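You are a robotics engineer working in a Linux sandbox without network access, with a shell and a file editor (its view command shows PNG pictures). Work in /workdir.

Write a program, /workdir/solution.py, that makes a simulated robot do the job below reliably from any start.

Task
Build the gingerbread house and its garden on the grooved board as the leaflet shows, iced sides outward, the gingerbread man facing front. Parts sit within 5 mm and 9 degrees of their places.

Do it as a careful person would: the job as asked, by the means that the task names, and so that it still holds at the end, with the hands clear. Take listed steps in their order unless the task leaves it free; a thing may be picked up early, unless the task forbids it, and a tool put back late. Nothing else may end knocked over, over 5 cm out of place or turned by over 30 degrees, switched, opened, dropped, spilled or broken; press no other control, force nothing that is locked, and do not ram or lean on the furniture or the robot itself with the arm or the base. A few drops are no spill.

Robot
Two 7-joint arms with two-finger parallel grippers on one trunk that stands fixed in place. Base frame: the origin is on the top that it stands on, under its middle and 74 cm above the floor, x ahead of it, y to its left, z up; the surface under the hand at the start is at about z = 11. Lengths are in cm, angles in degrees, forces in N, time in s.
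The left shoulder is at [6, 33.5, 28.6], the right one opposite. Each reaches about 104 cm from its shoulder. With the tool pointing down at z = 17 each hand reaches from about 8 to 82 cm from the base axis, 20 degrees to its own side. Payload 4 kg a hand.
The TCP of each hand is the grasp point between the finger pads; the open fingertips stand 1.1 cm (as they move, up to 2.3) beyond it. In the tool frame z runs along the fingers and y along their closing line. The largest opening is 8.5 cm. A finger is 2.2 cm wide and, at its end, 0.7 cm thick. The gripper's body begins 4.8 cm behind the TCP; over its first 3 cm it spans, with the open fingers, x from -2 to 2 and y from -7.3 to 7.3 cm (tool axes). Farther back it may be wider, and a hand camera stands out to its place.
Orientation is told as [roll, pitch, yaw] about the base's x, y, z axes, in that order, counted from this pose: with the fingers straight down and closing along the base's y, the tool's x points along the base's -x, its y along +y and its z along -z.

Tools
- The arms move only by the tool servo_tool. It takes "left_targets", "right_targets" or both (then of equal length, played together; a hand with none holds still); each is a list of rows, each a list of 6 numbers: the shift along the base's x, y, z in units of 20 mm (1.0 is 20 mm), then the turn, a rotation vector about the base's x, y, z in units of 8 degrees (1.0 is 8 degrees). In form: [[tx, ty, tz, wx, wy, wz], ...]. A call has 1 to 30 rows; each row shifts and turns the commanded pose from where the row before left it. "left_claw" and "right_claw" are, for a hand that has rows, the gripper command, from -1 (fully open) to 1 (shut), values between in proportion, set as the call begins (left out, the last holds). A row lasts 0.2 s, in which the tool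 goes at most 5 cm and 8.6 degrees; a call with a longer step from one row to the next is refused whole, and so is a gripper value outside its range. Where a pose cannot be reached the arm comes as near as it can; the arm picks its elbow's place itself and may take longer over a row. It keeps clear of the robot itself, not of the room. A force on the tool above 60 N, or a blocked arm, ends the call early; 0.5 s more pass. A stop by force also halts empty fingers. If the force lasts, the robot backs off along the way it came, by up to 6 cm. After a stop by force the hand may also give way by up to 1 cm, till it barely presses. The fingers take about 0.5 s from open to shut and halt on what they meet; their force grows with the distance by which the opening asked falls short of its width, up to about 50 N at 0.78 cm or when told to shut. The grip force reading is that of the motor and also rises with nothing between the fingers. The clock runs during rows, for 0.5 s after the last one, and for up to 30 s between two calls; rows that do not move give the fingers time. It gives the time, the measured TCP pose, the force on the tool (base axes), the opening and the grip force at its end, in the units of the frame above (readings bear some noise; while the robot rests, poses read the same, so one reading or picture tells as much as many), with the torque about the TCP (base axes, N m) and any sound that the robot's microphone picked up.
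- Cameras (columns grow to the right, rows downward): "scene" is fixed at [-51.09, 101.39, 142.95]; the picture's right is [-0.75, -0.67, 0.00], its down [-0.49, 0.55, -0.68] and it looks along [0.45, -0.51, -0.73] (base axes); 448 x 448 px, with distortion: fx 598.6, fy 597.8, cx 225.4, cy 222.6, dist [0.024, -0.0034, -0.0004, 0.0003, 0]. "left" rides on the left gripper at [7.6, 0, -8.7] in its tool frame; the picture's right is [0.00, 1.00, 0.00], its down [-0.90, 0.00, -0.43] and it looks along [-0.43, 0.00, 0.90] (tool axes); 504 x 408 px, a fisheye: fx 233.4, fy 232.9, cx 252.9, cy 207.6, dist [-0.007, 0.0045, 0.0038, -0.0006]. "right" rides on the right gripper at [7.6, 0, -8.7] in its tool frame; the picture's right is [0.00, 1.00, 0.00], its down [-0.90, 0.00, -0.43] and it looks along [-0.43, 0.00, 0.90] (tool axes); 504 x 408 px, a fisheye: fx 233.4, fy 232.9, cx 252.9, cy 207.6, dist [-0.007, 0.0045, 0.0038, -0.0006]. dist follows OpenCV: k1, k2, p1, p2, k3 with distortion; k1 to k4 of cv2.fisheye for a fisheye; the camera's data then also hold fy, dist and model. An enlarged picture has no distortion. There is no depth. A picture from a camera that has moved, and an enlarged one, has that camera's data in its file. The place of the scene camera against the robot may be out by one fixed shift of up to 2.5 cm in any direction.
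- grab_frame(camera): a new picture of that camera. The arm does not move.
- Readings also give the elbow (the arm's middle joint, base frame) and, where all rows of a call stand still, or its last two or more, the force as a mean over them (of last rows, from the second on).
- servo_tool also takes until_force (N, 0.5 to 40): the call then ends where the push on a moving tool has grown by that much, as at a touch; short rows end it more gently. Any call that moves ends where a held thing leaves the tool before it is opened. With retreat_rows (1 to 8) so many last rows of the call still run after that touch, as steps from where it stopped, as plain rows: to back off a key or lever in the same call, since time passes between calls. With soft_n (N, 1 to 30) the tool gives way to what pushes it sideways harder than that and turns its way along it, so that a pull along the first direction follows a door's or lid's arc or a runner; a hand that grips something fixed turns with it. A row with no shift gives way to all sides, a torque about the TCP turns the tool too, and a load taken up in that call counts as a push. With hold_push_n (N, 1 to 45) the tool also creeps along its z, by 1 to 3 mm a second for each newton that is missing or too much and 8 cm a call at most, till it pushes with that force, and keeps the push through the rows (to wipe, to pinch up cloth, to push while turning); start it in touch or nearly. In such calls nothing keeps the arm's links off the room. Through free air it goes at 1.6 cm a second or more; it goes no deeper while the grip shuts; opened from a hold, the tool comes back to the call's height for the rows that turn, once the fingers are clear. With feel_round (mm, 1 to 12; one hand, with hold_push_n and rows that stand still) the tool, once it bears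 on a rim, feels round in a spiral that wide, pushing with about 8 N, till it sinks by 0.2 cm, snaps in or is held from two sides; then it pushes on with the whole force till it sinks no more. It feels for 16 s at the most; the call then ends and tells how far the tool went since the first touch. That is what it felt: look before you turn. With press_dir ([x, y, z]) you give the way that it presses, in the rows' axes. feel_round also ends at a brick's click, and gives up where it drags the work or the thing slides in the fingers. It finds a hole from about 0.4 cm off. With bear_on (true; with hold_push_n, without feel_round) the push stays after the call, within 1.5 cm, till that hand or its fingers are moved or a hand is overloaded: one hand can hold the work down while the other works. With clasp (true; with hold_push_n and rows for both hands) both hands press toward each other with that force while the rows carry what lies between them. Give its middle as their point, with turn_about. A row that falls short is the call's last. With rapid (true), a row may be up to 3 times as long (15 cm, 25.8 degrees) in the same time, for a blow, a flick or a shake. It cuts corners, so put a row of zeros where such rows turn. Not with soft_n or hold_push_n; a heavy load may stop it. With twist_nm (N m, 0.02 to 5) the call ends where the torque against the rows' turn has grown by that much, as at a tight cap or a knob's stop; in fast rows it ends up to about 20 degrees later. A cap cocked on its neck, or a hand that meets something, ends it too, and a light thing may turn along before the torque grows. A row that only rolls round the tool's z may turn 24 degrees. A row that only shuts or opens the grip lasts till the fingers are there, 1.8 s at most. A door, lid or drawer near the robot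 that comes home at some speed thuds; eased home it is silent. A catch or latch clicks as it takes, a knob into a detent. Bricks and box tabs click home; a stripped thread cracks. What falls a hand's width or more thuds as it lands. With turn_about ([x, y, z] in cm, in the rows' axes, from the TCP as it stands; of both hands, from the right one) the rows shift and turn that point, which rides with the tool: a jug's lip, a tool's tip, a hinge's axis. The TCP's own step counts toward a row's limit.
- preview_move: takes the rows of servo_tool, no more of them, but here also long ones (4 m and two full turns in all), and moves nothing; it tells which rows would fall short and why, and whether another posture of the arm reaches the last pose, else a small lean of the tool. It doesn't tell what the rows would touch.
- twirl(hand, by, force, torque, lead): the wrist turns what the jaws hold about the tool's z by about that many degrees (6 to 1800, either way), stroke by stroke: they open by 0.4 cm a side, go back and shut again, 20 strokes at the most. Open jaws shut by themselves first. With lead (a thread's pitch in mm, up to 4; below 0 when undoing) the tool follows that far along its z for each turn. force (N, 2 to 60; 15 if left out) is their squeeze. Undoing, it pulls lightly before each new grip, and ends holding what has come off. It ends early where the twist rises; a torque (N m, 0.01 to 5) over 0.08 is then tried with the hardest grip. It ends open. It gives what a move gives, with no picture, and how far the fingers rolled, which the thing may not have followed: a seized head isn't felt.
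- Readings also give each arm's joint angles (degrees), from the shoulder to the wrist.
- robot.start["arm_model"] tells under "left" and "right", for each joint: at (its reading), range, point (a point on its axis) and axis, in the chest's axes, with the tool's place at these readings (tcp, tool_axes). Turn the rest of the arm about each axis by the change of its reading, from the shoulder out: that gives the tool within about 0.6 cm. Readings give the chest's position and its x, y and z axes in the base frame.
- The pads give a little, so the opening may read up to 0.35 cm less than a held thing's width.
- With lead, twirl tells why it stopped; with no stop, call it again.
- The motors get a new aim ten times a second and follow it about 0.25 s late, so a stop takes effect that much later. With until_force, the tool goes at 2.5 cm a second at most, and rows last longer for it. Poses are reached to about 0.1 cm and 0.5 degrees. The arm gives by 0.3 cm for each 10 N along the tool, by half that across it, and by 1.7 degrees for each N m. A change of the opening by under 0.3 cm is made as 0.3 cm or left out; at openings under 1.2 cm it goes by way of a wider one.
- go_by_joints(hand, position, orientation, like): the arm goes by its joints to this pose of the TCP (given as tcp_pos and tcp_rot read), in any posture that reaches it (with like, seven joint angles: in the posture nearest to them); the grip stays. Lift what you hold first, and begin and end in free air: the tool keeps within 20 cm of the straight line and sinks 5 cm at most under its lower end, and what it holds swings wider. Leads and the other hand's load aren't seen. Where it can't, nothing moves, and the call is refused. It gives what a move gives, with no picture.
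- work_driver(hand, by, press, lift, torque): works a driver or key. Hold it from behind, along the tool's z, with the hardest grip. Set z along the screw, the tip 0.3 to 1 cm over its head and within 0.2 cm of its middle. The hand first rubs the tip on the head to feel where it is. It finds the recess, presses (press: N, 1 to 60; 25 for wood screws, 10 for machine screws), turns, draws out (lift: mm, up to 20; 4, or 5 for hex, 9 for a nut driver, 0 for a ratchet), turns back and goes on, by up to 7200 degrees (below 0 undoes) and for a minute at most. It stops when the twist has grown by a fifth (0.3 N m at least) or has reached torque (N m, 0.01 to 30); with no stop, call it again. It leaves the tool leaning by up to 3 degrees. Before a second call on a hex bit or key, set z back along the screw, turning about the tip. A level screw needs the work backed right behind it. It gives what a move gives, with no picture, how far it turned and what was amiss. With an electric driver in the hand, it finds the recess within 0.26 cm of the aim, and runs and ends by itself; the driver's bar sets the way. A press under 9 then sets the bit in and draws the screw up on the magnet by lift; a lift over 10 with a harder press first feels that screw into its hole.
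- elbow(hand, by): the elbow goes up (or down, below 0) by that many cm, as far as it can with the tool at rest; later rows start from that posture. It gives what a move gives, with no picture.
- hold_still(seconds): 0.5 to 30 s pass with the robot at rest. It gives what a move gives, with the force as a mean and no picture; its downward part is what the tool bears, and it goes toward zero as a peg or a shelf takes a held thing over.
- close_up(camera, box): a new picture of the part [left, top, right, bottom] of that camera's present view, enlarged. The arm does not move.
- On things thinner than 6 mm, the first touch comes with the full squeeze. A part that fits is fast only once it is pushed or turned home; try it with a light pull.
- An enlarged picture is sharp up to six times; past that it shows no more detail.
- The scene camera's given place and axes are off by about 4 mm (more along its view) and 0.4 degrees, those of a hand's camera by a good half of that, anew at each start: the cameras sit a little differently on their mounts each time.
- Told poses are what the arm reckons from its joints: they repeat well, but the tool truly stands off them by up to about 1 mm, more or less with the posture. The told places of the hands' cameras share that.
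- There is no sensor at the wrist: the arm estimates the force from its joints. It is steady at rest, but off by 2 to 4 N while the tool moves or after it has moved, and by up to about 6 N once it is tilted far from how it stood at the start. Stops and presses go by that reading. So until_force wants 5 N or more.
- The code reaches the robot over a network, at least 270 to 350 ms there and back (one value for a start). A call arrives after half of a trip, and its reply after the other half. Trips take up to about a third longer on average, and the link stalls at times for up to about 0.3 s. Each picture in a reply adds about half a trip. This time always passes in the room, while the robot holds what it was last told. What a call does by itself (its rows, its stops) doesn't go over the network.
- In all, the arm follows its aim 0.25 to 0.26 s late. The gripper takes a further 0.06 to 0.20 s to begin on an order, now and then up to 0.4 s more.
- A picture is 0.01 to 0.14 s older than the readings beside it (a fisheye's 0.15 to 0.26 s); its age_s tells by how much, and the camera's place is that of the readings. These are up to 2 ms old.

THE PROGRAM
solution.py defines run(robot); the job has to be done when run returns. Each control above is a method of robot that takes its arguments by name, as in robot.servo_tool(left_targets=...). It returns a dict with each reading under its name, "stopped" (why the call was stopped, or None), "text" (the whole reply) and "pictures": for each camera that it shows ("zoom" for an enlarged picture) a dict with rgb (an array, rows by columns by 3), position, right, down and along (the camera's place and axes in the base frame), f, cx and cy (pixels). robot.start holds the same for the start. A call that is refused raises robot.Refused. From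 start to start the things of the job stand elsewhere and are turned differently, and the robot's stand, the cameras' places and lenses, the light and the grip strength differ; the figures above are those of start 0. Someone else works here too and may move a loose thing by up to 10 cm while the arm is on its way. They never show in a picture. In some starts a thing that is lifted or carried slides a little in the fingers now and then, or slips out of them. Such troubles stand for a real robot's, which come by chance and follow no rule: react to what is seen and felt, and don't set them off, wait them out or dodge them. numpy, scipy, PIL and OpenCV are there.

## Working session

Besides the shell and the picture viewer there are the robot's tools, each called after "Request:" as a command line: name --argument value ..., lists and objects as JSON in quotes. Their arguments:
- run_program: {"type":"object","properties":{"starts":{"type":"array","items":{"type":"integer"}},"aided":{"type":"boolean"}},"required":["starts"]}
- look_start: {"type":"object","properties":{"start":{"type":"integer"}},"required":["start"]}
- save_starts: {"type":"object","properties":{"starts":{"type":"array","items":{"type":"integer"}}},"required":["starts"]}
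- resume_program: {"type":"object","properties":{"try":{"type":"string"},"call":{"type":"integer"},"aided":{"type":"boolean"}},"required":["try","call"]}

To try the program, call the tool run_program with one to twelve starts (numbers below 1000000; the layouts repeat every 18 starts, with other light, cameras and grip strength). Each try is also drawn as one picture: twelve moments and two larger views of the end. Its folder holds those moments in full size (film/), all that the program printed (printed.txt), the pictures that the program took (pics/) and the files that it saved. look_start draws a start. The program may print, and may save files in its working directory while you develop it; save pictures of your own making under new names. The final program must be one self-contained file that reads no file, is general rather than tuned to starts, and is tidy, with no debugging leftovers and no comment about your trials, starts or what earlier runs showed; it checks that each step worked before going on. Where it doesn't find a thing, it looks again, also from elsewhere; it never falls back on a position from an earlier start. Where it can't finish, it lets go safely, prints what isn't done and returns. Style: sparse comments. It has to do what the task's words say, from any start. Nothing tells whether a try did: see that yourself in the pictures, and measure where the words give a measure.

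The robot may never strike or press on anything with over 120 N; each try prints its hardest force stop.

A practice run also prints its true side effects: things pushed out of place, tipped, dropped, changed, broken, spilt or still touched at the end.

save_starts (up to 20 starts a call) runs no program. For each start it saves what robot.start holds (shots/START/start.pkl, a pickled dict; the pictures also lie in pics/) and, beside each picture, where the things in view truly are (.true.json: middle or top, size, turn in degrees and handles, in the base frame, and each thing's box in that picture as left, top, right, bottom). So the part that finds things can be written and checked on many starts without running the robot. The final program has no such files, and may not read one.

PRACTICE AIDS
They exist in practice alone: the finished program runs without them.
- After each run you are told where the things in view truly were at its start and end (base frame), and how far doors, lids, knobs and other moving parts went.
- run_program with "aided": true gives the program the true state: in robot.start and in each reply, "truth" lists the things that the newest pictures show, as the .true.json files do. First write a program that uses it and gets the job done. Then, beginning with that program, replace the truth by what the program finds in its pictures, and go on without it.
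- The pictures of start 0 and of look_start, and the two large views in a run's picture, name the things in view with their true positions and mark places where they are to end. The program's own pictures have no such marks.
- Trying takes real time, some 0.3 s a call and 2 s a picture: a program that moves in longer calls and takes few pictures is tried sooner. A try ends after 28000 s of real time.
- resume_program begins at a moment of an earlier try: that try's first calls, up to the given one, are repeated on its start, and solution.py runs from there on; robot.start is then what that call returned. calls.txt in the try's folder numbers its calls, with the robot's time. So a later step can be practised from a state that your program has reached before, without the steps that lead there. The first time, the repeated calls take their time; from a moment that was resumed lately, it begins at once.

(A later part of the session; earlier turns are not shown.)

```bash
cd /workdir; sed -n 1,420p solution.py
```

```text
"""Builds the gingerbread house and its garden. Lengths are in cm, poses are 4x4 matrices."""
import itertools
from collections import Counter, namedtuple
from contextlib import suppress
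from functools import cache, cached_property

import cv2
import numpy as np
from scipy.optimize import least_squares
from scipy.spatial.transform import Rotation

HANDS = ("left", "right")
OTHER = {"left": "right", "right": "left"}
SIDE = {"left": 1.0, "right": -1.0}


class Trouble(Exception):
    """A step did not work."""


class Impasse(Trouble):
    """Trying the step again would not help."""


# ---------------------------------------------------------------- geometry

def rodrigues(vector):
    return cv2.Rodrigues(np.asarray(vector, float))[0]


def rotvec(matrix):
    sine = np.array([matrix[2, 1] - matrix[1, 2], matrix[0, 2] - matrix[2, 0], matrix[1, 0] - matrix[0, 1]]) / 2
    size, cosine = np.linalg.norm(sine), (np.trace(matrix[:3, :3]) - 1) / 2
    if cosine < -0.99:
        return Rotation.from_matrix(matrix[:3, :3]).as_rotvec()
    return sine * np.arctan2(size, cosine) / max(size, 1e-15)


def frame(rotation, position):
    pose = np.eye(4)
    pose[:3, :3], pose[:3, 3] = rotation, position
    return pose


def shift(x=0.0, y=0.0, z=0.0):
    return frame(np.eye(3), (x, y, z))


def turn(axis, degrees):
    return frame(rodrigues(np.eye(3)["xyz".index(axis)] * np.radians(degrees)), 0.0)


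def nudge(six):
    return frame(rodrigues(six[3:]), six[:3])


def inverse(pose):
    return frame(pose[:3, :3].T, -pose[:3, :3].T @ pose[:3, 3])


def carry(pose, points):
    return np.asarray(points, float) @ pose[:3, :3].T + pose[:3, 3]


def difference(a, b):
    """Shift and turn from pose a to pose b, in a's axes."""
    step = inverse(a) @ b
    return np.r_[step[:3, 3], rotvec(step)]


def stride(a, b):
    """Shift and turn from pose a to pose b, in the base's axes."""
    return np.r_[b[:3, 3] - a[:3, 3], rotvec(b[:3, :3] @ a[:3, :3].T)]


def close(a, b, distance, degrees=2.0):
    step = stride(a, b)
    return np.linalg.norm(step[:3]) < distance and np.degrees(np.linalg.norm(step[3:])) < degrees


def blend(a, b, fraction):
    step = stride(a, b) * fraction
    return frame(rodrigues(step[3:]) @ a[:3, :3], a[:3, 3] + step[:3])


def lifted(pose, z):
    return shift(z=max(0.0, z - pose[2, 3])) @ pose


def unit(vectors):
    return vectors / (np.linalg.norm(vectors, axis=-1, keepdims=True) + 1e-12)


def heading(pose):
    return np.degrees(np.arctan2(pose[1, 0], pose[0, 0]))


def level(pose, z=0.0):
    return shift(pose[0, 3], pose[1, 3], z) @ turn("z", heading(pose))


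def rectangle(x0, x1, y0, y1):
    return [(x0, y0), (x1, y0), (x1, y1), (x0, y1)]


def circle(radius, x=0.0, y=0.0, corners=20):
    angles = np.arange(corners) * 2 * np.pi / corners
    return np.c_[x + radius * np.cos(angles), y + radius * np.sin(angles)]


def mirrored(half):
    return list(half) + [(-x, y) for x, y in reversed(half) if x]


def spread(a, b, spacing, inset=0.0):
    length = np.linalg.norm(b - a)
    inset = min(inset, 0.45 * length)
    count = max(1, round((length - 2 * inset) / spacing))
    along = inset + (np.arange(count) + 0.5) / count * (length - 2 * inset)
    return a + along[:, None] * (b - a) / length


# ---------------------------------------------------------------- shapes

FLAT, UPRIGHT, SIDEWAYS = np.eye(4), turn("x", 90), turn("z", 90) @ turn("x", 90)


def prism(ring, low, high, place):
    """The two ends, the side normals and the axis of a prism."""
    ring = np.array(ring, float)
    if cv2.contourArea(np.float32(ring), True) < 0:
        ring = ring[::-1]
    lower, upper = (carry(place, np.c_[ring, np.full(len(ring), z)]) for z in (low, high))
    return lower, upper, unit(np.cross(np.roll(lower, -1, 0) - lower, place[:3, 2])), place[:3, 2]


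def edges(prisms):
    for lower, upper, sides, axis in prisms:
        for i in range(len(lower)):
            yield lower[i - 1], lower[i], sides[i - 1], -axis
            yield upper[i - 1], upper[i], sides[i - 1], axis
            if np.cross(sides[i - 1], sides[i]) @ axis > 0:
                yield lower[i], upper[i], sides[i - 1], sides[i]


def faces(prisms):
    """Polygons that cover the prisms, with sides short enough to bend in a fisheye."""
    for lower, upper, _, _ in prisms:
        for ring in (lower, upper, *np.stack([lower, np.roll(lower, -1, 0), np.roll(upper, -1, 0), upper], 1)):
            yield np.concatenate([np.linspace(a, b, 1 + int(np.linalg.norm(b - a) / 2.5), endpoint=False)
                                  for a, b in zip(ring, np.roll(ring, -1, 0))])


class Shape:
    """A solid made of prisms, each given as (ring, low, high, placement). The first one has the colour."""

    def __init__(self, parts, colour=None):
        self.parts, self.colour = parts, colour
        self.prisms = [prism(*part) for part in parts]
        self.corners = np.concatenate([np.r_[lower, upper] for lower, upper, _, _ in self.prisms])
        self.middle = (self.corners.min(0) + self.corners.max(0)) / 2
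        self.radius = np.linalg.norm(self.corners - self.middle, axis=1).max()
        self.marks = self.corners

    def miss(self, a, b):
        """How far the solid's points are apart at most between two poses."""
        return np.linalg.norm(carry(a, self.marks) - carry(b, self.marks), axis=1).max()

    @cached_property
    def faces(self):
        return list(faces(self.prisms))

    @property
    def cover(self):
        """The faces that can hide its own outline."""
        return self.faces

    @cached_property
    def cloud(self):
        points = np.concatenate([self.corners] + [spread(a, b, 0.7) for a, b, _, _ in edges(self.prisms)])
        return points[np.unique(np.round(points / 0.25), axis=0, return_index=True)[1]]

    @cached_property
    def planes(self):
        hulls = [prism(cv2.convexHull(np.float32(ring))[:, 0], *rest) for ring, *rest in self.parts]
        normals = [np.r_[sides, [-axis, axis]] for _, _, sides, axis in hulls]
        anchors = np.concatenate([np.r_[lower, lower[:1], upper[:1]] for lower, upper, _, _ in hulls])
        starts = np.cumsum([0] + [len(n) for n in normals[:-1]])
        normals = np.concatenate(normals)
        return normals.T, (normals * anchors).sum(1), starts

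    def gap(self, points):
        """A lower bound of the points' distance from the convex hulls of the prisms."""
        normals, offsets, starts = self.planes
        near = points[((points > self.corners.min(0) - 2) & (points < self.corners.max(0) + 2)).all(1)]
        return np.maximum.reduceat(near @ normals - offsets, starts, axis=1).min(initial=2.0)

    @cached_property
    def samples(self):
        return np.array([np.r_[p, unit(b - a), first, second] for a, b, first, second in edges(self.prisms[:1])
                         for p in spread(a, b, 0.25, 0.15)])

    def outline(self, eye):
        """Points, directions and outward normals of the edges that are in silhouette from eye."""
        points, along, first, second = np.split(self.samples, 4, axis=1)
        sight = eye - points
        keep = ((first * sight).sum(1) > 0) != ((second * sight).sum(1) > 0)
        return points[keep], along[keep], (first + second)[keep]


class Slab(Shape):
    """A flat block, known by the rims of its top and of the holes in it."""
    cover = ()

    def __init__(self, ring, height, colour, holes=(), islands=()):
        super().__init__([(ring, 0.0, height, FLAT)], colour)
        rims = []
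        for rings, sign, spacing in (([ring], 1, 0.4), (islands, 1, 0.35), (holes, -1, 0.3)):
            for _, top, sides, _ in (prism(each, 0.0, height, FLAT) for each in rings):
                for a, b, side in zip(top, np.roll(top, -1, 0), sides):
                    rims += [np.r_[p, unit(b - a), sign * side] for p in spread(a, b, spacing, 0.2)]
        self.rims = np.array(rims)

    def outline(self, eye):
        return np.split(self.rims, 3, axis=1)


class Post(Shape):
    """A stick with red bands and a red head, which is given as (radius, height) pairs."""

    def __init__(self, stem, bands, head):
        widest = max(head)[0]
        super().__init__([(circle(0.9 * widest, corners=10), head[1][1], head[-2][1], FLAT),
                          (circle(stem, corners=8), 0.0, head[-1][1], FLAT)], "red")
        self.stem, self.bands, self.marks = stem, bands, np.outer([0.0, head[-1][1]], [0.0, 0.0, 1.0])
        self.head = np.concatenate([np.c_[circle(r, corners=36), np.full(36, z)] for r, z in head])

    @cached_property
    def cover(self):
        return list(faces(self.prisms[:1]))

    def outline(self, eye):
        up, sight = np.array([0.0, 0.0, 1.0]), unit(eye - self.head.mean(0))
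        side = unit(np.cross(up, sight))
        near = np.cross(side, up)
        rows = [np.r_[self.head[np.argmax(self.head @ outward)], np.cross(outward, sight), outward]
                for outward in circle(1.0) @ [side, np.cross(sight, side)]]
        for (low, high), sign in itertools.product(self.bands, (-1, 1)):
            rows += [np.r_[sign * self.stem * side + z * up, up, sign * side] for z in np.linspace(low, high, 5)[1:4]]
            rows.append(np.r_[self.stem * near + (high if sign > 0 else low) * up, side, sign * up])
        return np.split(np.array(rows), 3, axis=1)


THICK, GROOVE, TOP, SEAT = 0.7, 0.76, 1.8, 0.6
WIDEST, TIP = 8.5, 2.35


def plate(half_outline):
    """x runs along a plate and z up from its foot; its iced side looks toward -y."""
    return Shape([(mirrored(half_outline), -THICK / 2, THICK / 2, UPRIGHT)], "biscuit")


def slot(x, y, length, width=GROOVE):
    return rectangle(x - length / 2, x + length / 2, y - width / 2, y + width / 2)


def box(x0, x1, y0, y1, z0, z1):
    return rectangle(x0, x1, y0, y1), z0, z1, FLAT


def rod(radius, low, high):
    return circle(radius, corners=12), low, high, FLAT


BOARD = Slab(
    slot(0, 0, 29, 25), TOP, "white",
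    holes=[slot(0, 4.5, 11.06, 12.04), slot(-2.2, -3.39, GROOVE, 2.86), slot(4.2, -6.0, 3.46)]
    + [ring for s in (-1, 1)
       for ring in (slot(s * 10.6, -4.8, 3.06), slot(s * 8.5, -10.8, 7.26), circle(0.5, s * 2.7, -10.8, 10))],
    islands=[slot(0, 4.5, 9.54, 10.52)])
RACK = Shape([box(-9.95, 9.95, -17.45, 2.45, 0.0, 1.6)], "biscuit")
LEAFLET = Shape([([(0.0, 0.0), (18.5, 0.0), (18.5, 26.8), (17.6, 26.8)], -21.2, 21.2, SIDEWAYS)])
MAST = Shape([rod(5.1, 0.0, 6.0), box(-10.0, 7.5, -3.2, 3.2, 6.0, 13.0), rod(2.5, 13.0, 60.0)])
COLUMN = Shape([rod(5.5, 0.0, 6.0), rod(5.25, 6.0, 19.0), rod(5.7, 19.0, 22.5), rod(7.2, 22.5, 34.0)])
SURROUNDINGS = Shape([box(-40.0, 40.0, -72.0, -62.0, 0.0, 70.0)])
UPPER_ARM = Shape([rod(5.5, 0.0, 42.0)])

TIERS = [(3.1, 0.0), (1.68, 2.37), (2.49, 2.37), (1.27, 4.57), (1.9, 4.57)]
EAVES = [(5.5, 0.0), (5.5, 5.07), (7.03, 6.05), (7.75, 6.93), (7.32, 7.35), (6.85, 6.82), (0.0, 12.55)]
SHAPES = {
    "wall": plate([(5.25, 0.0), (5.25, 7.42)]),
    "plain gable": plate(EAVES),
    "doorway gable": plate([(0.0, 5.48), (0.68, 5.48), (1.38, 4.74), (1.38, 0.0)] + EAVES),
    "door": plate([(1.4, 0.0), (1.4, 4.45), (0.7, 5.3)]),
    "lower tree": plate([(1.5, 0.0), (1.5, 1.3)] + [(x, z + 1.3) for x, z in TIERS]
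                        + [(0.75, 7.8), (0.39, 7.6), (0.39, 4.87)]),
    "upper tree": plate([(0.39, 3.53), (0.39, 0.33), (0.62, 0.0)] + TIERS + [(0.0, 8.05)]),
    "fence": plate([(3.6, 0.0), (3.6, 3.3), (2.88, 4.2), (2.16, 3.3), (1.44, 4.2), (0.72, 3.3), (0.0, 4.2)]),
    "man": plate([(1.7, 0.0), (1.7, 1.25), (1.05, 3.8), (2.0, 3.9), (2.3, 4.4), (2.0, 4.9), (0.6, 5.2),
                  (1.0, 5.7), (1.0, 6.45), (0.5, 7.0)]),
    "roof": Shape([box(-4.35, 4.35, -7.5, 7.5, 0.0, THICK), rod(1.05, THICK, 2.3)], "biscuit"),
    "chimney": Shape([(mirrored([(0.0, 1.4), (1.7, 0.0), (1.9, 0.0), (1.9, 4.05)]), -1.3, 1.3, UPRIGHT),
                      box(-2.0, 2.0, -1.4, 1.4, 4.05, 4.5)], "biscuit"),
    "post": Post(0.45, [(1.4, 1.8), (2.2, 2.6), (3.0, 3.4)],
                 [(0.5, 4.0), (0.75, 4.4), (0.84, 4.8), (0.84, 5.4), (0.75, 5.8), (0.55, 6.15), (0.25, 6.3)]),
}
EDGE_ON = {"door": Shape([(mirrored([(1.1, 1.7), (1.1, 4.3), (0.55, 4.95)]), -0.47, 0.47, UPRIGHT)], "red")}
TOPS = {
    "rack": Slab(slot(0, -7.5, 19.9, 19.9), 1.6, "biscuit"),
    "leaflet": Slab(slot(0, 8.5, 42.0, 17.0), 0.2, "red"),
    "roof": Slab(slot(0, 0, 8.7, 15.0), THICK, "biscuit"),
    "chimney": Slab(slot(0, 0, 4.0, 2.8), 4.5, "white"),
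    "post": Slab(circle(0.85, corners=12), 5.2, "red"),
}


def drawn_back(opening):
    """How far the fingertips are drawn back from where they are when shut."""
    return 1.2 * (opening / WIDEST) ** 2.7


@cache
def gripper(opening, whole=True):
    """The hand in the tool frame; without whole, only what its own camera sees of it."""
    half, back = opening / 2, drawn_back(opening)
    parts = [(mirrored([(1.6, -5.0), (4.3, -8.3), (4.3, -10.0)]), -1.85, 1.85, SIDEWAYS)]
    for side in (-1, 1):
        knuckle = [(half + 0.2, 1.45), (half + 1.5, 1.45), (half + 3.3, 2.1), (half + 3.7, 2.7), (half + 0.2, 3.3)]
        links = [(half + 3.7, 2.7 + back), (6.5 + 0.25 * half, 6.4 + 0.65 * half),
                 (6.2 + 0.2 * half, 7.3 + 0.6 * half), (3.0, 6.0 + 0.6 * half), (half + 0.2, 3.3 + back)]
        for ring, lift, width in ((rectangle(half, half + 0.7, -TIP, 1.5), back, 1.1),
                                  (rectangle(half, half + 1.4, -1.7, 2.0), back, 0.8),
                                  (knuckle, back, 1.45), (links, 0.0, 1.85)):
            parts.append(([(side * y, -h - lift) for y, h in ring], -width, width, SIDEWAYS))
    if whole:
        parts += [rod(4.1, -31.0, -10.0), box(3.5, 9.9, -1.5, 1.5, -12.5, -8.4),
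                  box(-5.7, -3.0, -1.6, 1.6, -12.5, -8.3), box(3.0, 8.2, -4.6, 4.6, -18.0, -13.2)]
    return Shape(parts)


def clearance(shape, pose, others):
    """The least gap between a shape and others, which are (shape, pose) pairs; 2 cm counts as free."""
    least, middle = 2.0, carry(pose, shape.middle)
    for other, place in others:
        if np.linalg.norm(carry(place, other.middle) - middle) < shape.radius + other.radius + least:
            relative = inverse(pose) @ place
            least = min(least, shape.gap(carry(relative, other.cloud)),
                        other.gap(carry(inverse(relative), shape.cloud)))
    return least


# ---------------------------------------------------------------- vision

MOUNT = shift(7.57, 0.0, -8.73) @ turn("y", -25.49) @ turn("z", 90)

COLOURS = {
    "white": lambda r, g, b: np.minimum(np.minimum(r, g), b),
    "biscuit": lambda r, g, b: (2 * r - g - b) / (r + g + b + 0.12),
    "red": lambda r, g, b: (r - 2 * g + b) / (r + g + b + 0.12),
}


class View:
    """A picture with its lens and the place of its camera."""

    def __init__(self, picture, mount=MOUNT):
        axes = np.transpose([picture[key] for key in ("right", "down", "along")])
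        self.tool = frame(Rotation.from_matrix(axes).as_matrix(), picture["position"]) @ inverse(MOUNT)
        self.pose = self.tool @ mount
        self.rgb = np.float32(picture["rgb"]) / 255
        self.size = np.array(self.rgb.shape[1::-1])
        self.focal = np.array([picture["f"], picture.get("fy", picture["f"])])
        self.centre = np.array([picture["cx"], picture["cy"]]) - 0.5
        self.fisheye = picture["dist"] if picture.get("model") == "fisheye" else None
        self.rim = np.full(self.rgb.shape[:2], self.fisheye is not None, np.uint8)
        cv2.circle(self.rim, self.centre.astype(int).tolist(), self.size[0] // 2 - 8, 0, -1)
        self.hidden, self.own, self.layers = self.rim, [], {}

    def project(self, points):
        local = (points - self.pose[:3, 3]) @ self.pose[:3, :3]
        if self.fisheye is None:
            return local[..., :2] / np.maximum(local[..., 2:], 0.5) * self.focal + self.centre
        radius = np.linalg.norm(local[..., :2], axis=-1, keepdims=True) + 1e-9
        angle = np.arctan2(radius, local[..., 2:])
        bent = angle * np.polyval([*self.fisheye[::-1], 1.0], np.minimum(angle, 1.3) ** 2)
        return local[..., :2] / radius * bent * self.focal + self.centre

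    def scale(self, points):
        """Pixels to the centimetre at the points."""
        return self.focal[0] / np.linalg.norm(points - self.pose[:3, 3], axis=-1)

    def layer(self, colour):
        if colour not in self.layers:
            self.layers[colour] = COLOURS[colour](*cv2.split(cv2.GaussianBlur(self.rgb, (0, 0), 0.8)))
        return self.layers[colour]

    def paint(self, polygons, pose, depth=np.inf):
        mask = np.zeros_like(self.rim)
        points = carry(pose, np.concatenate(polygons))
        sight = points - self.pose[:3, 3]
        ahead = (sight @ self.pose[:3, 2] > 1.0) & (np.linalg.norm(sight, axis=1) < depth)
        pixels = np.round(np.clip(self.project(points), -4000, 4000) * 8).astype(np.int32)
        ends = np.cumsum([len(polygon) for polygon in polygons])
        for first, last in zip([0, *ends], ends):
            if ahead[first:last].any():
                cv2.fillPoly(mask, [pixels[first:last][ahead[first:last]]], 1, shift=3)
        return mask

    def hide(self, solids, margin=3, part=None):
        """Leaves out the robot and the solids, which are (shape, pose) pairs, from now on.

        What lies behind the part stays in, unless it has the part's colour.
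        """
        mask = self.rim.copy()
        for shape, pose in [*self.own, *solids]:
            depth = np.inf
            if part and shape.colour != part.shape.colour:
                depth = np.linalg.norm(carry(part.pose, part.shape.corners) - self.pose[:3, 3], axis=1).max() + 0.5
            mask |= self.paint(shape.faces, pose, depth)
        self.hidden = cv2.dilate(mask, np.ones((2 * margin + 1, 2 * margin + 1), np.uint8))
```

```bash
cd /workdir; sed -n 420,860p solution.py
```

```text
        self.hidden = cv2.dilate(mask, np.ones((2 * margin + 1, 2 * margin + 1), np.uint8))
        return self

    def free(self, pixels):
        x, y = np.round(np.clip(pixels, 0, self.size - 1)).astype(int).T
        return ((pixels > 3) & (pixels < self.size - 4)).all(-1) & (self.hidden[y, x] == 0).T


def sample(image, pixels):
    pixels = np.float32(pixels)
    return cv2.remap(image, pixels[..., 0], pixels[..., 1], cv2.INTER_LINEAR, borderMode=cv2.BORDER_REPLICATE)


def visible_outline(view, shape, pose, floor=-1.0):
    """Outline points above the floor, in the shape's frame, that the view can show, with pixels and normals."""
    points, along, outward = shape.outline(carry(inverse(pose), view.pose[:3, 3]))
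    pixels = view.project(carry(pose, points))
    tangent = unit(view.project(carry(pose, points + 0.01 * along)) - pixels)
    normal = np.c_[-tangent[:, 1], tangent[:, 0]]
    normal *= np.sign(((view.project(carry(pose, points + 0.01 * outward)) - pixels) * normal).sum(1))[:, None]
    keep = view.free(pixels) & (points[:, 2] > floor)
    if keep.any() and shape.cover:
        keep &= sample(view.paint(shape.cover, pose), (pixels + 2.5 * normal)[None])[0] == 0
    return points[keep], pixels[keep], normal[keep]


def edge_offsets(image, pixels, normal, reach):
    """How far along each normal the image falls most steeply, and by how much."""
    steps = np.arange(-np.ceil(reach) - 2, np.ceil(reach) + 2.1, 0.5)
    profile = sample(image, pixels[:, None] + steps[None, :, None] * normal[:, None])
    fall, steps = profile[:, :-6] - profile[:, 6:], steps[3:-3]
    best = np.argmax(fall * np.exp(-0.35 * (steps / reach) ** 2), axis=1)
    rows, inner = np.arange(len(best)), np.clip(best, 1, len(steps) - 2)
    before, peak, after = (fall[rows, inner + k] for k in (-1, 0, 1))
    fraction = np.clip(0.5 * (before - after) / np.minimum(before - 2 * peak + after, -1e-6), -1.5, 1.5)
    return steps[inner] + 0.5 * fraction, np.where(best == inner, peak, 0.0)


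Fit = namedtuple("Fit", "pose expected found share covariance")


def merit(seen):
    return seen.found - 0.5 * (seen.expected - seen.found)


def fit(shape, pose, views, doubt, reaches, axes=np.eye(4), prior=None, floor=-1.0):
    """Fits the shape's outline to the views' edges, which are sought within each of the reaches in turn.

    doubt is that of the prior pose, in cm and degrees along the axes, which are a pose in the shape's frame.
    Blur makes edges swell, so each view's swell is fitted too.
    """
    def moved(six):
        return pose @ axes @ nudge(six) @ inverse(axes)

    prior = pose if prior is None else prior
    stiffness = 1.0 / np.r_[doubt[:3], np.radians(doubt[3:]), np.full(len(views), 0.3)]
    swell = np.zeros(len(views))
    for reach in reaches:
        matches = []
        for index, view in enumerate(views):
            points, pixels, normal = visible_outline(view, shape, pose, floor)
            if len(points):
                width = max(2.0, reach * view.scale(carry(pose, shape.middle)))
                offset, contrast = edge_offsets(view.layer(shape.colour), pixels, normal, width)
                weight = np.clip((contrast - 0.04) / 0.1, 0.0, 1.0)
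                matches.append((index, points, normal, (pixels * normal).sum(1) + offset, weight, width))
        for _ in range(4):
            rows, errors = [np.diag(stiffness)], [-stiffness * np.r_[difference(prior @ axes, pose @ axes), swell]]
            probes = [pose] + [moved(1e-4 * axis) for axis in np.eye(6)]
            expected = found = 0
            for index, points, normal, goal, weight, width in matches:
                values = (views[index].project(np.array([carry(probe, points) for probe in probes])) * normal).sum(2)
                error = goal - values[0] - swell[index]
                trust = np.sqrt(weight) / (1 + (error / max(0.8, 0.3 * width)) ** 2) / 1.5
                slopes = np.c_[(values[1:] - values[0]).T / 1e-4, np.eye(len(views))[[index] * len(points)]]
                rows.append(slopes * trust[:, None])
                errors.append(error * trust)
                expected += len(points)
                found += int(((np.abs(error) < max(1.2, 0.6 * width)) & (weight > 0.3)).sum())
            system = np.vstack(rows)
            covariance = np.linalg.inv(system.T @ system)
            step = covariance @ system.T @ np.concatenate(errors)
            pose, swell = moved(step[:6]), swell + step[6:]
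    return Fit(pose, expected, found, found / max(expected, 1), covariance[:6, :6])


def search(slab, views, region, yaws, count=1, cell=0.4):
    """The best level poses for the slab's top in a region (x0, x1, y0, y1), as (contrast, pose) pairs."""
    border = np.ceil(slab.radius + np.abs(slab.middle[:2]).max())
    xs, ys = (np.arange(low - border, high + border, cell) for low, high in np.reshape(region, (2, 2)))
    grid = np.stack(np.meshgrid(xs, ys, slab.rims[0, 2], indexing="ij"), -1)[:, :, 0]
    total, weight = np.zeros((2, *grid.shape[:2]), np.float32)
    for view in views:
        pixels = view.project(grid)
        share = view.free(pixels) * view.scale(grid) ** 2
        total += share * sample(view.layer(slab.colour), pixels)
        weight += share
    seen = np.float32(weight > 0)
    image = total / np.maximum(weight, 1e-6)
    half = int(border / cell)
    scores = []
    for yaw in yaws:
        means = []
        for depth in (-0.55, 0.45):
            cells = np.round(carry(turn("z", yaw), slab.rims[:, :3] + depth * slab.rims[:, 6:]) / cell).astype(int)
            kernel = np.zeros((2 * half + 1, 2 * half + 1), np.float32)
            np.add.at(kernel, (cells[:, 0] + half, cells[:, 1] + half), 1 / len(cells))
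            means.append([cv2.filter2D(layer, -1, kernel)[half:-half, half:-half] for layer in (image, seen)])
        (inside, inner), (outside, outer) = means
        contrast = inside / np.maximum(inner, 1e-3) - outside / np.maximum(outer, 1e-3)
        scores.append(contrast * np.clip(2 * np.minimum(inner, outer) - 0.6, 0.0, 1.0))
    best, which = np.max(scores, axis=0), np.argmax(scores, axis=0)
    found = []
    for _ in range(count):
        i, j = np.unravel_index(np.argmax(best), best.shape)
        found.append((best[i, j], shift(xs[i + half], ys[j + half]) @ turn("z", yaws[which[i, j]])))
        cv2.circle(best, (int(j), int(i)), int(0.7 * slab.radius / cell), -1.0, -1)
    return found


def seam(view):
    """Where the dark line between the shut fingers is, in the camera's frame."""
    across = np.linspace(-1.0, 1.0, 101)
    grid = np.stack(np.meshgrid(1.1, across, np.linspace(-0.9, 0.9, 25), indexing="ij"), -1)[0]
    profile = sample(view.layer("white"), view.project(carry(view.tool, grid))).mean(1)
    dip = np.minimum(profile[:-20], profile[20:]) - profile[10:-10]
    weight = np.maximum(dip - 0.5 * dip.max(), 1e-9)
    return carry(inverse(view.pose) @ view.tool, (1.1, np.average(across[10:-10], weights=weight), 0.0))


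def calibrate(views, seams, board):
    """The cameras' true mounts and the board's pose, from each hand's views of the board and its fingers' seam."""
    sightings = []
    for index, hand in enumerate(HANDS):
        for view in views[hand]:
            seen = fit(BOARD, board, [view], [1, 1, 1, 1, 1, 2], [1.0, 0.6, 0.4, 0.25, 0.2])
            if seen.found > 100 and seen.share > 0.6:
                noise = seen.covariance + np.diag(np.repeat([0.04, 0.0015], 3) ** 2)
                weights = np.linalg.inv(np.linalg.cholesky(noise))
                sightings.append((index, view.tool, inverse(view.pose) @ seen.pose, weights))
    doubt = np.r_[np.tile(np.repeat([0.2, 0.005], 3), 2), 2.0, 2.0, 0.03, 0.0007, 0.0007, 0.1]

    def errors(x):
        *mounts, place = (base @ nudge(six) for base, six in zip((MOUNT, MOUNT, board), x.reshape(3, 6)))
        off_middle = [carry(mount, point)[1] / 0.01 for mount, point in zip(mounts, seams)]
        return np.concatenate([weights @ difference(place, tool @ mounts[index] @ seen)
                               for index, tool, seen, weights in sightings] + [off_middle, x / doubt])

    solution = least_squares(errors, np.zeros(18), x_scale=doubt).x.reshape(3, 6)
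    return {hand: MOUNT @ nudge(six) for hand, six in zip(HANDS, solution)}, level(board @ nudge(solution[2]))


# ---------------------------------------------------------------- arms

DOWN = turn("y", 180)
BALL_RADII = np.array([5.0, 7.5, 7.5, 6.0] + [6.0] * 7)


def hand_at(position, yaw, lean=0.0):
    """A tool pose with the fingers down, then leaned so that its camera looks farther out."""
    return shift(*position) @ turn("z", yaw) @ turn("y", -lean) @ DOWN


def paced(keys, pace=1.0):
    """Poses a row apart along the keys, easing in and out."""
    steps = [stride(a, b) for a, b in zip(keys, keys[1:])]
    lengths = [max(np.linalg.norm(s[:3]) / 4.6, np.degrees(np.linalg.norm(s[3:])) / 8.0, 1e-6) for s in steps]
    marks = np.r_[0.0, np.cumsum(lengths)] / pace
    shares = np.ones(int(np.ceil(marks[-1] + 0.999)))
    shares[[0, -1]] = 0.5
    places = np.interp(np.cumsum(shares) / shares.sum() * marks[-1], marks, np.arange(len(keys)))
    starts = np.minimum(places.astype(int), len(keys) - 2)
    return [blend(keys[i], keys[i + 1], place - i) for i, place in zip(starts, places)]


class Arm:
    """The kinematics of one arm, with joint angles in degrees."""

    def __init__(self, hand, start):
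        model = start["arm_model"][hand]
        chest = frame(np.transpose(start["chest axes"]), start["chest position"])
        self.side, self.at, self.limits = SIDE[hand], np.array(model["at"]), np.array(model["range"])
        self.points = carry(chest, model["point"])
        self.axes = unit(np.array(model["axis"]) @ chest[:3, :3].T)
        self.tool = chest @ frame(Rotation.from_matrix(np.transpose(model["tool_axes"])).as_matrix(), model["tcp"])
        self.shoulder = self.points[1]
        self.links = np.linalg.norm(np.diff([*self.points[1::2], self.tool[:3, 3]], axis=0), axis=1)

    def forward(self, joints):
        motion, points, axes = np.eye(4), np.empty((7, 3)), np.empty((7, 3))
        for i, angle in enumerate(np.radians(joints - self.at)):
            points[i], axes[i] = carry(motion, self.points[i]), motion[:3, :3] @ self.axes[i]
            rotation = rodrigues(self.axes[i] * angle)
            motion = motion @ frame(rotation, self.points[i] - rotation @ self.points[i])
        return motion @ self.tool, points, axes

    def posture(self, tool):
        """Roughly the joint angles that reach the pose with the elbow at its highest."""
        upper, fore, hand = self.links
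        x, y, z = tool[:3, 3] - hand * tool[:3, 2] - self.shoulder
        bend = np.arccos(np.clip((x * x + y * y + z * z - upper ** 2 - fore ** 2) / (2 * upper * fore), -1, 1))
        swing = np.arctan2(y, x)
        pitch = np.arctan2(np.hypot(x, y), z) - np.arctan2(fore * np.sin(bend), upper + fore * np.cos(bend))
        wrist = (rodrigues([0, 0, swing]) @ rodrigues([0, pitch + bend, 0])).T @ tool[:3, :3] * [-1, -1, 1]
        roll, flex = np.arctan2(wrist[1, 2], wrist[0, 2]), np.arccos(np.clip(wrist[2, 2], -1, 1))
        twist = np.arctan2(wrist[2, 1], -wrist[2, 0])
        return np.degrees([-self.side * swing, pitch, 0.0, bend, self.side * roll, flex, self.side * twist])

    def slack(self, joints):
        """Degrees to the nearest joint limit, stretched elbow or straight wrist."""
        limits = np.minimum(joints - self.limits[:, 0], self.limits[:, 1] - joints).min()
        return min(limits, joints[3] - 15.0, abs(joints[5]) - 8.0)

    def toward(self, joints, goal):
        """The least change of the joints that reaches the goal, as the servo makes it."""
        for _ in range(2):
            tool, points, axes = self.forward(joints)
            jacobian = np.vstack([np.cross(axes, tool[:3, 3] - points).T, axes.T])
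            joints = joints + np.degrees(np.linalg.lstsq(jacobian, stride(tool, goal), rcond=None)[0])
        return joints

    def follow(self, joints, poses, slack):
        """The postures along the poses, or None if the arm can't get through them with so much slack."""
        trail, least = [joints], min(slack, self.slack(joints) - 0.5)
        for goal in poses:
            trail.append(self.toward(trail[-1], goal))
            if self.slack(trail[-1]) < least or np.abs(trail[-1] - trail[-2]).max() > 35.0:
                return None
        return trail

    def sweep(self, joints, goal):
        """Poses from a posture to the goal that go round the arm's own base, folded in, and unwind the wrist."""
        start, end = self.forward(joints)[0], self.toward(self.posture(goal), goal)
        poses = []
        for fraction in np.linspace(0.0, 1.0, 13)[1:-1]:
            shares = np.full(7, fraction)
            shares[1::2] += np.sign(end[3] - joints[3]) * fraction * (1.0 - fraction)
            poses.append(self.forward(joints + shares * (end - joints))[0])
            poses[-1][2, 3] = start[2, 3] + shares[1] * (goal[2, 3] - start[2, 3])
        return poses + [goal]

    def links_in_view(self, joints):
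        points = self.forward(joints)[1]
        along = unit(points[3] - points[1])
        across = unit(np.cross(along, [1.0, 0.0, 0.01]))
        upper_arm = frame(np.c_[across, np.cross(along, across), along], points[1])
        return [(COLUMN, shift(*self.points[0, :2])), (UPPER_ARM, upper_arm)]

    def balls(self, joints):
        """Centres of the balls that cover the hand, the forearm and the upper arm."""
        tool, points, _ = self.forward(joints)
        hand = carry(tool, [(0, 0, -1), (0, 0, -8), (4, 0, -14), (0, 0, -23)])
        return np.r_[hand, np.linspace(points[5], points[3], 4), np.linspace(points[3], points[1], 5)[1:-1]]


class Rig:
    """The robot, moved by poses. aims holds the poses that the hands were last told.

    The readings place a hand a little otherwise than its pictures do; bias brings them in line with the pictures.
    """

    def __init__(self, robot):
        self.robot = robot
        self.arms = {hand: Arm(hand, robot.start) for hand in HANDS}
        self.lenses = {hand: View(robot.start["pictures"][hand]) for hand in HANDS}
        self.mounts = dict.fromkeys(HANDS, MOUNT)
        self.bias = {hand: self.lenses[hand].tool[:3, 3] - robot.start[f"{hand}_tcp_pos"] for hand in HANDS}
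        self.read(robot.start)
        self.aims = dict(self.tools)

    def read(self, reply):
        self.stopped = reply["stopped"]
        self.joints, self.opening, self.squeeze, self.force = (
            {hand: np.array(reply[f"{hand}_{key}"]) for hand in HANDS}
            for key in ("joint angles", "opening", "gripper_force", "wrist_force"))
        self.tools = {
            hand: frame(Rotation.from_euler("xyz", reply[f"{hand}_tcp_rot"], degrees=True).as_matrix(),
                        reply[f"{hand}_tcp_pos"] + self.bias[hand]) @ DOWN for hand in HANDS}

    def ask(self, control, **arguments):
        try:
            return getattr(self.robot, control)(**arguments)
        except self.robot.Refused as refusal:
            raise Trouble(f"{control} was refused: {refusal}") from refusal

    def call(self, control, **arguments):
        self.read(self.ask(control, **arguments))

    def at(self, hand, goal):
        return close(self.tools[hand], goal, 0.5)

    def move(self, paths, openings=None, rest=0):
        """Plays the hands' poses together, a row each, and then rests for so many rows."""
        openings = openings or {}
        count = max(map(len, paths.values()), default=0) + rest
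        rows = {}
        for hand in {*paths, *openings}:
            poses = [self.aims[hand], *paths.get(hand, [])]
            poses += poses[-1:] * (count + 1 - len(poses))
            rows[hand] = np.array([stride(a, b) for a, b in zip(poses, poses[1:])]) / np.repeat([2, np.radians(8)], 3)
        claws = {f"{hand}_claw": float(1 - 2 * min(gap, WIDEST) / WIDEST) for hand, gap in openings.items()}
        for chunk in np.array_split(np.arange(count), -(-count // 30)):
            targets = {f"{hand}_targets": rows[hand][chunk].round(5).tolist() for hand in rows}
            self.call("servo_tool", **targets, **claws)
            claws = {}
            if self.stopped:
                self.aims.update({hand: self.tools[hand] for hand in rows})
                return
        for hand, path in paths.items():
            if path:
                self.aims[hand] = blend(path[-1], self.tools[hand], 0.2 if self.at(hand, path[-1]) else 1.0)

    def jump(self, hand, tool):
        """Goes to the pose by the joints, which also brings the elbow back to the top."""
        angles = Rotation.from_matrix((tool @ DOWN)[:3, :3]).as_euler("xyz", degrees=True)
        self.call("go_by_joints", hand=hand, position=tool[:3, 3].tolist(), orientation=angles.tolist(),
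                  like=self.arms[hand].posture(tool).tolist())
        self.aims[hand] = self.tools[hand]
        if self.stopped:
            raise Impasse(self.stopped)

    def look(self, hand, points=None):
        """A picture of the hand's camera, enlarged to the points if they are given."""
        if points is None:
            picture = self.ask("grab_frame", camera=hand)["pictures"][hand]
        else:
            lens = self.lenses[hand]
            lens.pose = self.tools[hand] @ self.mounts[hand]
            pixels = lens.project(points)
            half = np.clip(np.ptp(pixels, axis=0).max() / 2 + 12, 42, 170)
            middle = np.clip((pixels.min(0) + pixels.max(0)) / 2, half, lens.size - half)
            window = np.r_[middle - half, middle + half].astype(int).tolist()
            picture = self.ask("close_up", camera=hand, box=window)["pictures"]["zoom"]
        view = View(picture, self.mounts[hand])
        self.bias[hand] += 0.2 * stride(self.tools[hand], view.tool)[:3]
        self.tools[hand] = view.tool
        view.own = self.body(hand)
        return view.hide([])

    def body(self, camera):
        """The solids of the robot that can come into that hand's pictures."""
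        hands = [(gripper(round(float(self.opening[hand]), 1), hand != camera), self.tools[hand]) for hand in HANDS]
        return hands + [link for hand in HANDS for link in self.arms[hand].links_in_view(self.joints[hand])]


# ---------------------------------------------------------------- scene

ON_BOTH_RACKS = [("wall", 3.2, -5.0), ("lower tree", -4.6, -10.0), ("upper tree", 4.6, -10.0), ("fence", 4.0, -15.0)]
ON_RACK = {"left": [("doorway gable", 0.0, 0.0), ("door", -6.8, -5.0)] + ON_BOTH_RACKS,
           "right": [("plain gable", 0.0, 0.0), ("man", -6.2, -5.0)] + ON_BOTH_RACKS}
LOOSE = {"roof": 2, "chimney": 1, "post": 2}
LEAST_CONTRAST = {"roof": 0.14, "chimney": 0.2, "post": 0.14}
LEAST_SHARE = {"roof": 0.7, "chimney": 0.65, "post": 0.3}
CAUGHT = {"fence": 9.5, "plain gable": 6.5, "doorway gable": 6.5}  # the tilt with one end on the rim
STANDING = [1.0, 1.0, 0.03, 0.1, 0.1, 4.0]


class Part:
    """home is the table, a hand's name for the rack on that side, or the board; place is set once it is built in."""

    def __init__(self, kind, pose, home="table"):
        self.kind, self.shape, self.pose, self.home = kind, SHAPES[kind], pose, home
        self.place = self.seen = None

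    def surround(self, margin=0.0):
        offsets = margin * np.r_[np.eye(3), -np.eye(3)]
        return (carry(self.pose, self.shape.corners)[:, None] + offsets).reshape(-1, 3)


class Scene:
    """What stands where on the table."""

    def __init__(self, arms):
        self.robot = [(MAST, np.eye(4))] + [(COLUMN, shift(*arm.points[0, :2])) for arm in arms.values()]
        self.board, self.leaflet, self.racks, self.parts = None, None, {}, []

    def part_solids(self, *without):
        return [(part.shape, part.pose) for part in self.parts if part not in without]

    def solids(self, *without):
        middle = shift(*self.table().reshape(2, 2).mean(1))
        fixed = [(BOARD, self.board), (LEAFLET, self.leaflet), (SURROUNDINGS, middle)]
        return self.robot + fixed + [(RACK, pose) for pose in self.racks.values()] + self.part_solids(*without)

    def table(self):
        x, y = np.mean([pose[:2, 3] for pose in self.racks.values()], axis=0)
        return np.array([x - 49.0, x + 31.0, y - 61.7, y + 61.7])

    def waiting(self, kind):
        return [part for part in self.parts if part.kind == kind and part.place is None]

    def missing(self, kind):
        return LOOSE.get(kind, 0) - sum(part.kind == kind for part in self.parts)

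    def find_fixtures(self, views):
        """Finds the board and the racks roughly; tells whether they were all seen."""
        (contrast, board), = search(BOARD, views, (10, 55, -30, 35), np.arange(-116.0, -63.0, 2.0))
        self.board = level(fit(BOARD, board, views, STANDING, [0.8, 0.5, 0.3]).pose)
        contrasts = [contrast]
        for hand in HANDS:
            x, y = self.board[:2, 3] + [10.0, SIDE[hand] * 30.0]
            (contrast, self.racks[hand]), = search(
                TOPS["rack"], views, (x - 12, x + 12, y - 10, y + 10), np.arange(-96.0, -83.0, 3.0))
            contrasts.append(contrast)
        return min(contrasts) > 0.1

    def measure_fixtures(self, views):
        self.parts = [Part(kind, self.racks[hand] @ shift(-SIDE[hand] * outward, back, 0.4), hand)
                      for hand in HANDS for kind, outward, back in ON_RACK[hand]]
        for hand in HANDS:
            self.measure_rack(hand, views, STANDING, [1.0, 0.6, 0.4, 0.3])
        _, x1, y0, y1 = self.table()
        for view in views:
            view.hide([(BOARD, self.board), *((RACK, pose) for pose in self.racks.values()), *self.part_solids()])
        region = (x1 - 30, x1 - 12, (y0 + y1) / 2 - 12, (y0 + y1) / 2 + 12)
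        (_, self.leaflet), = search(TOPS["leaflet"], views, region, np.arange(-105.0, -74.0, 1.0))

    def measure_rack(self, hand, views, doubt, reaches):
        seen = fit(RACK, self.racks[hand], [view.hide(self.part_solids()) for view in views], doubt, reaches)
        if seen.found > 30 and seen.share > 0.5:
            change = level(seen.pose) @ inverse(self.racks[hand])
            self.racks[hand] = level(seen.pose)
            for part in self.parts:
                if part.home == hand:
                    part.pose = change @ part.pose

    def find_loose(self, kind, views, region, count):
        """Adds up to so many parts of that kind that stand in the region."""
        top, shape = TOPS[kind], TOPS[kind] if kind == "chimney" else SHAPES[kind]
        alike = [solid for solid in self.solids() if kind != "post" or solid[0] not in (BOARD, RACK, MAST)]
        for view in views:
            view.hide(alike, 1)
        yaws = np.arange(0.0, 180.0, {"roof": 6.0, "chimney": 15.0, "post": 180.0}[kind])
        found = []
        for contrast, pose in search(top, views, region, yaws, count + 3):
            if contrast > LEAST_CONTRAST[kind] and len(found) < count:
                seen = fit(shape, pose, views, STANDING, [0.7, 0.4, 0.25])
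                if seen.found >= 12 and seen.share > LEAST_SHARE[kind]:
                    found.append(Part(kind, level(seen.pose)))
        self.parts += found
        return found
```

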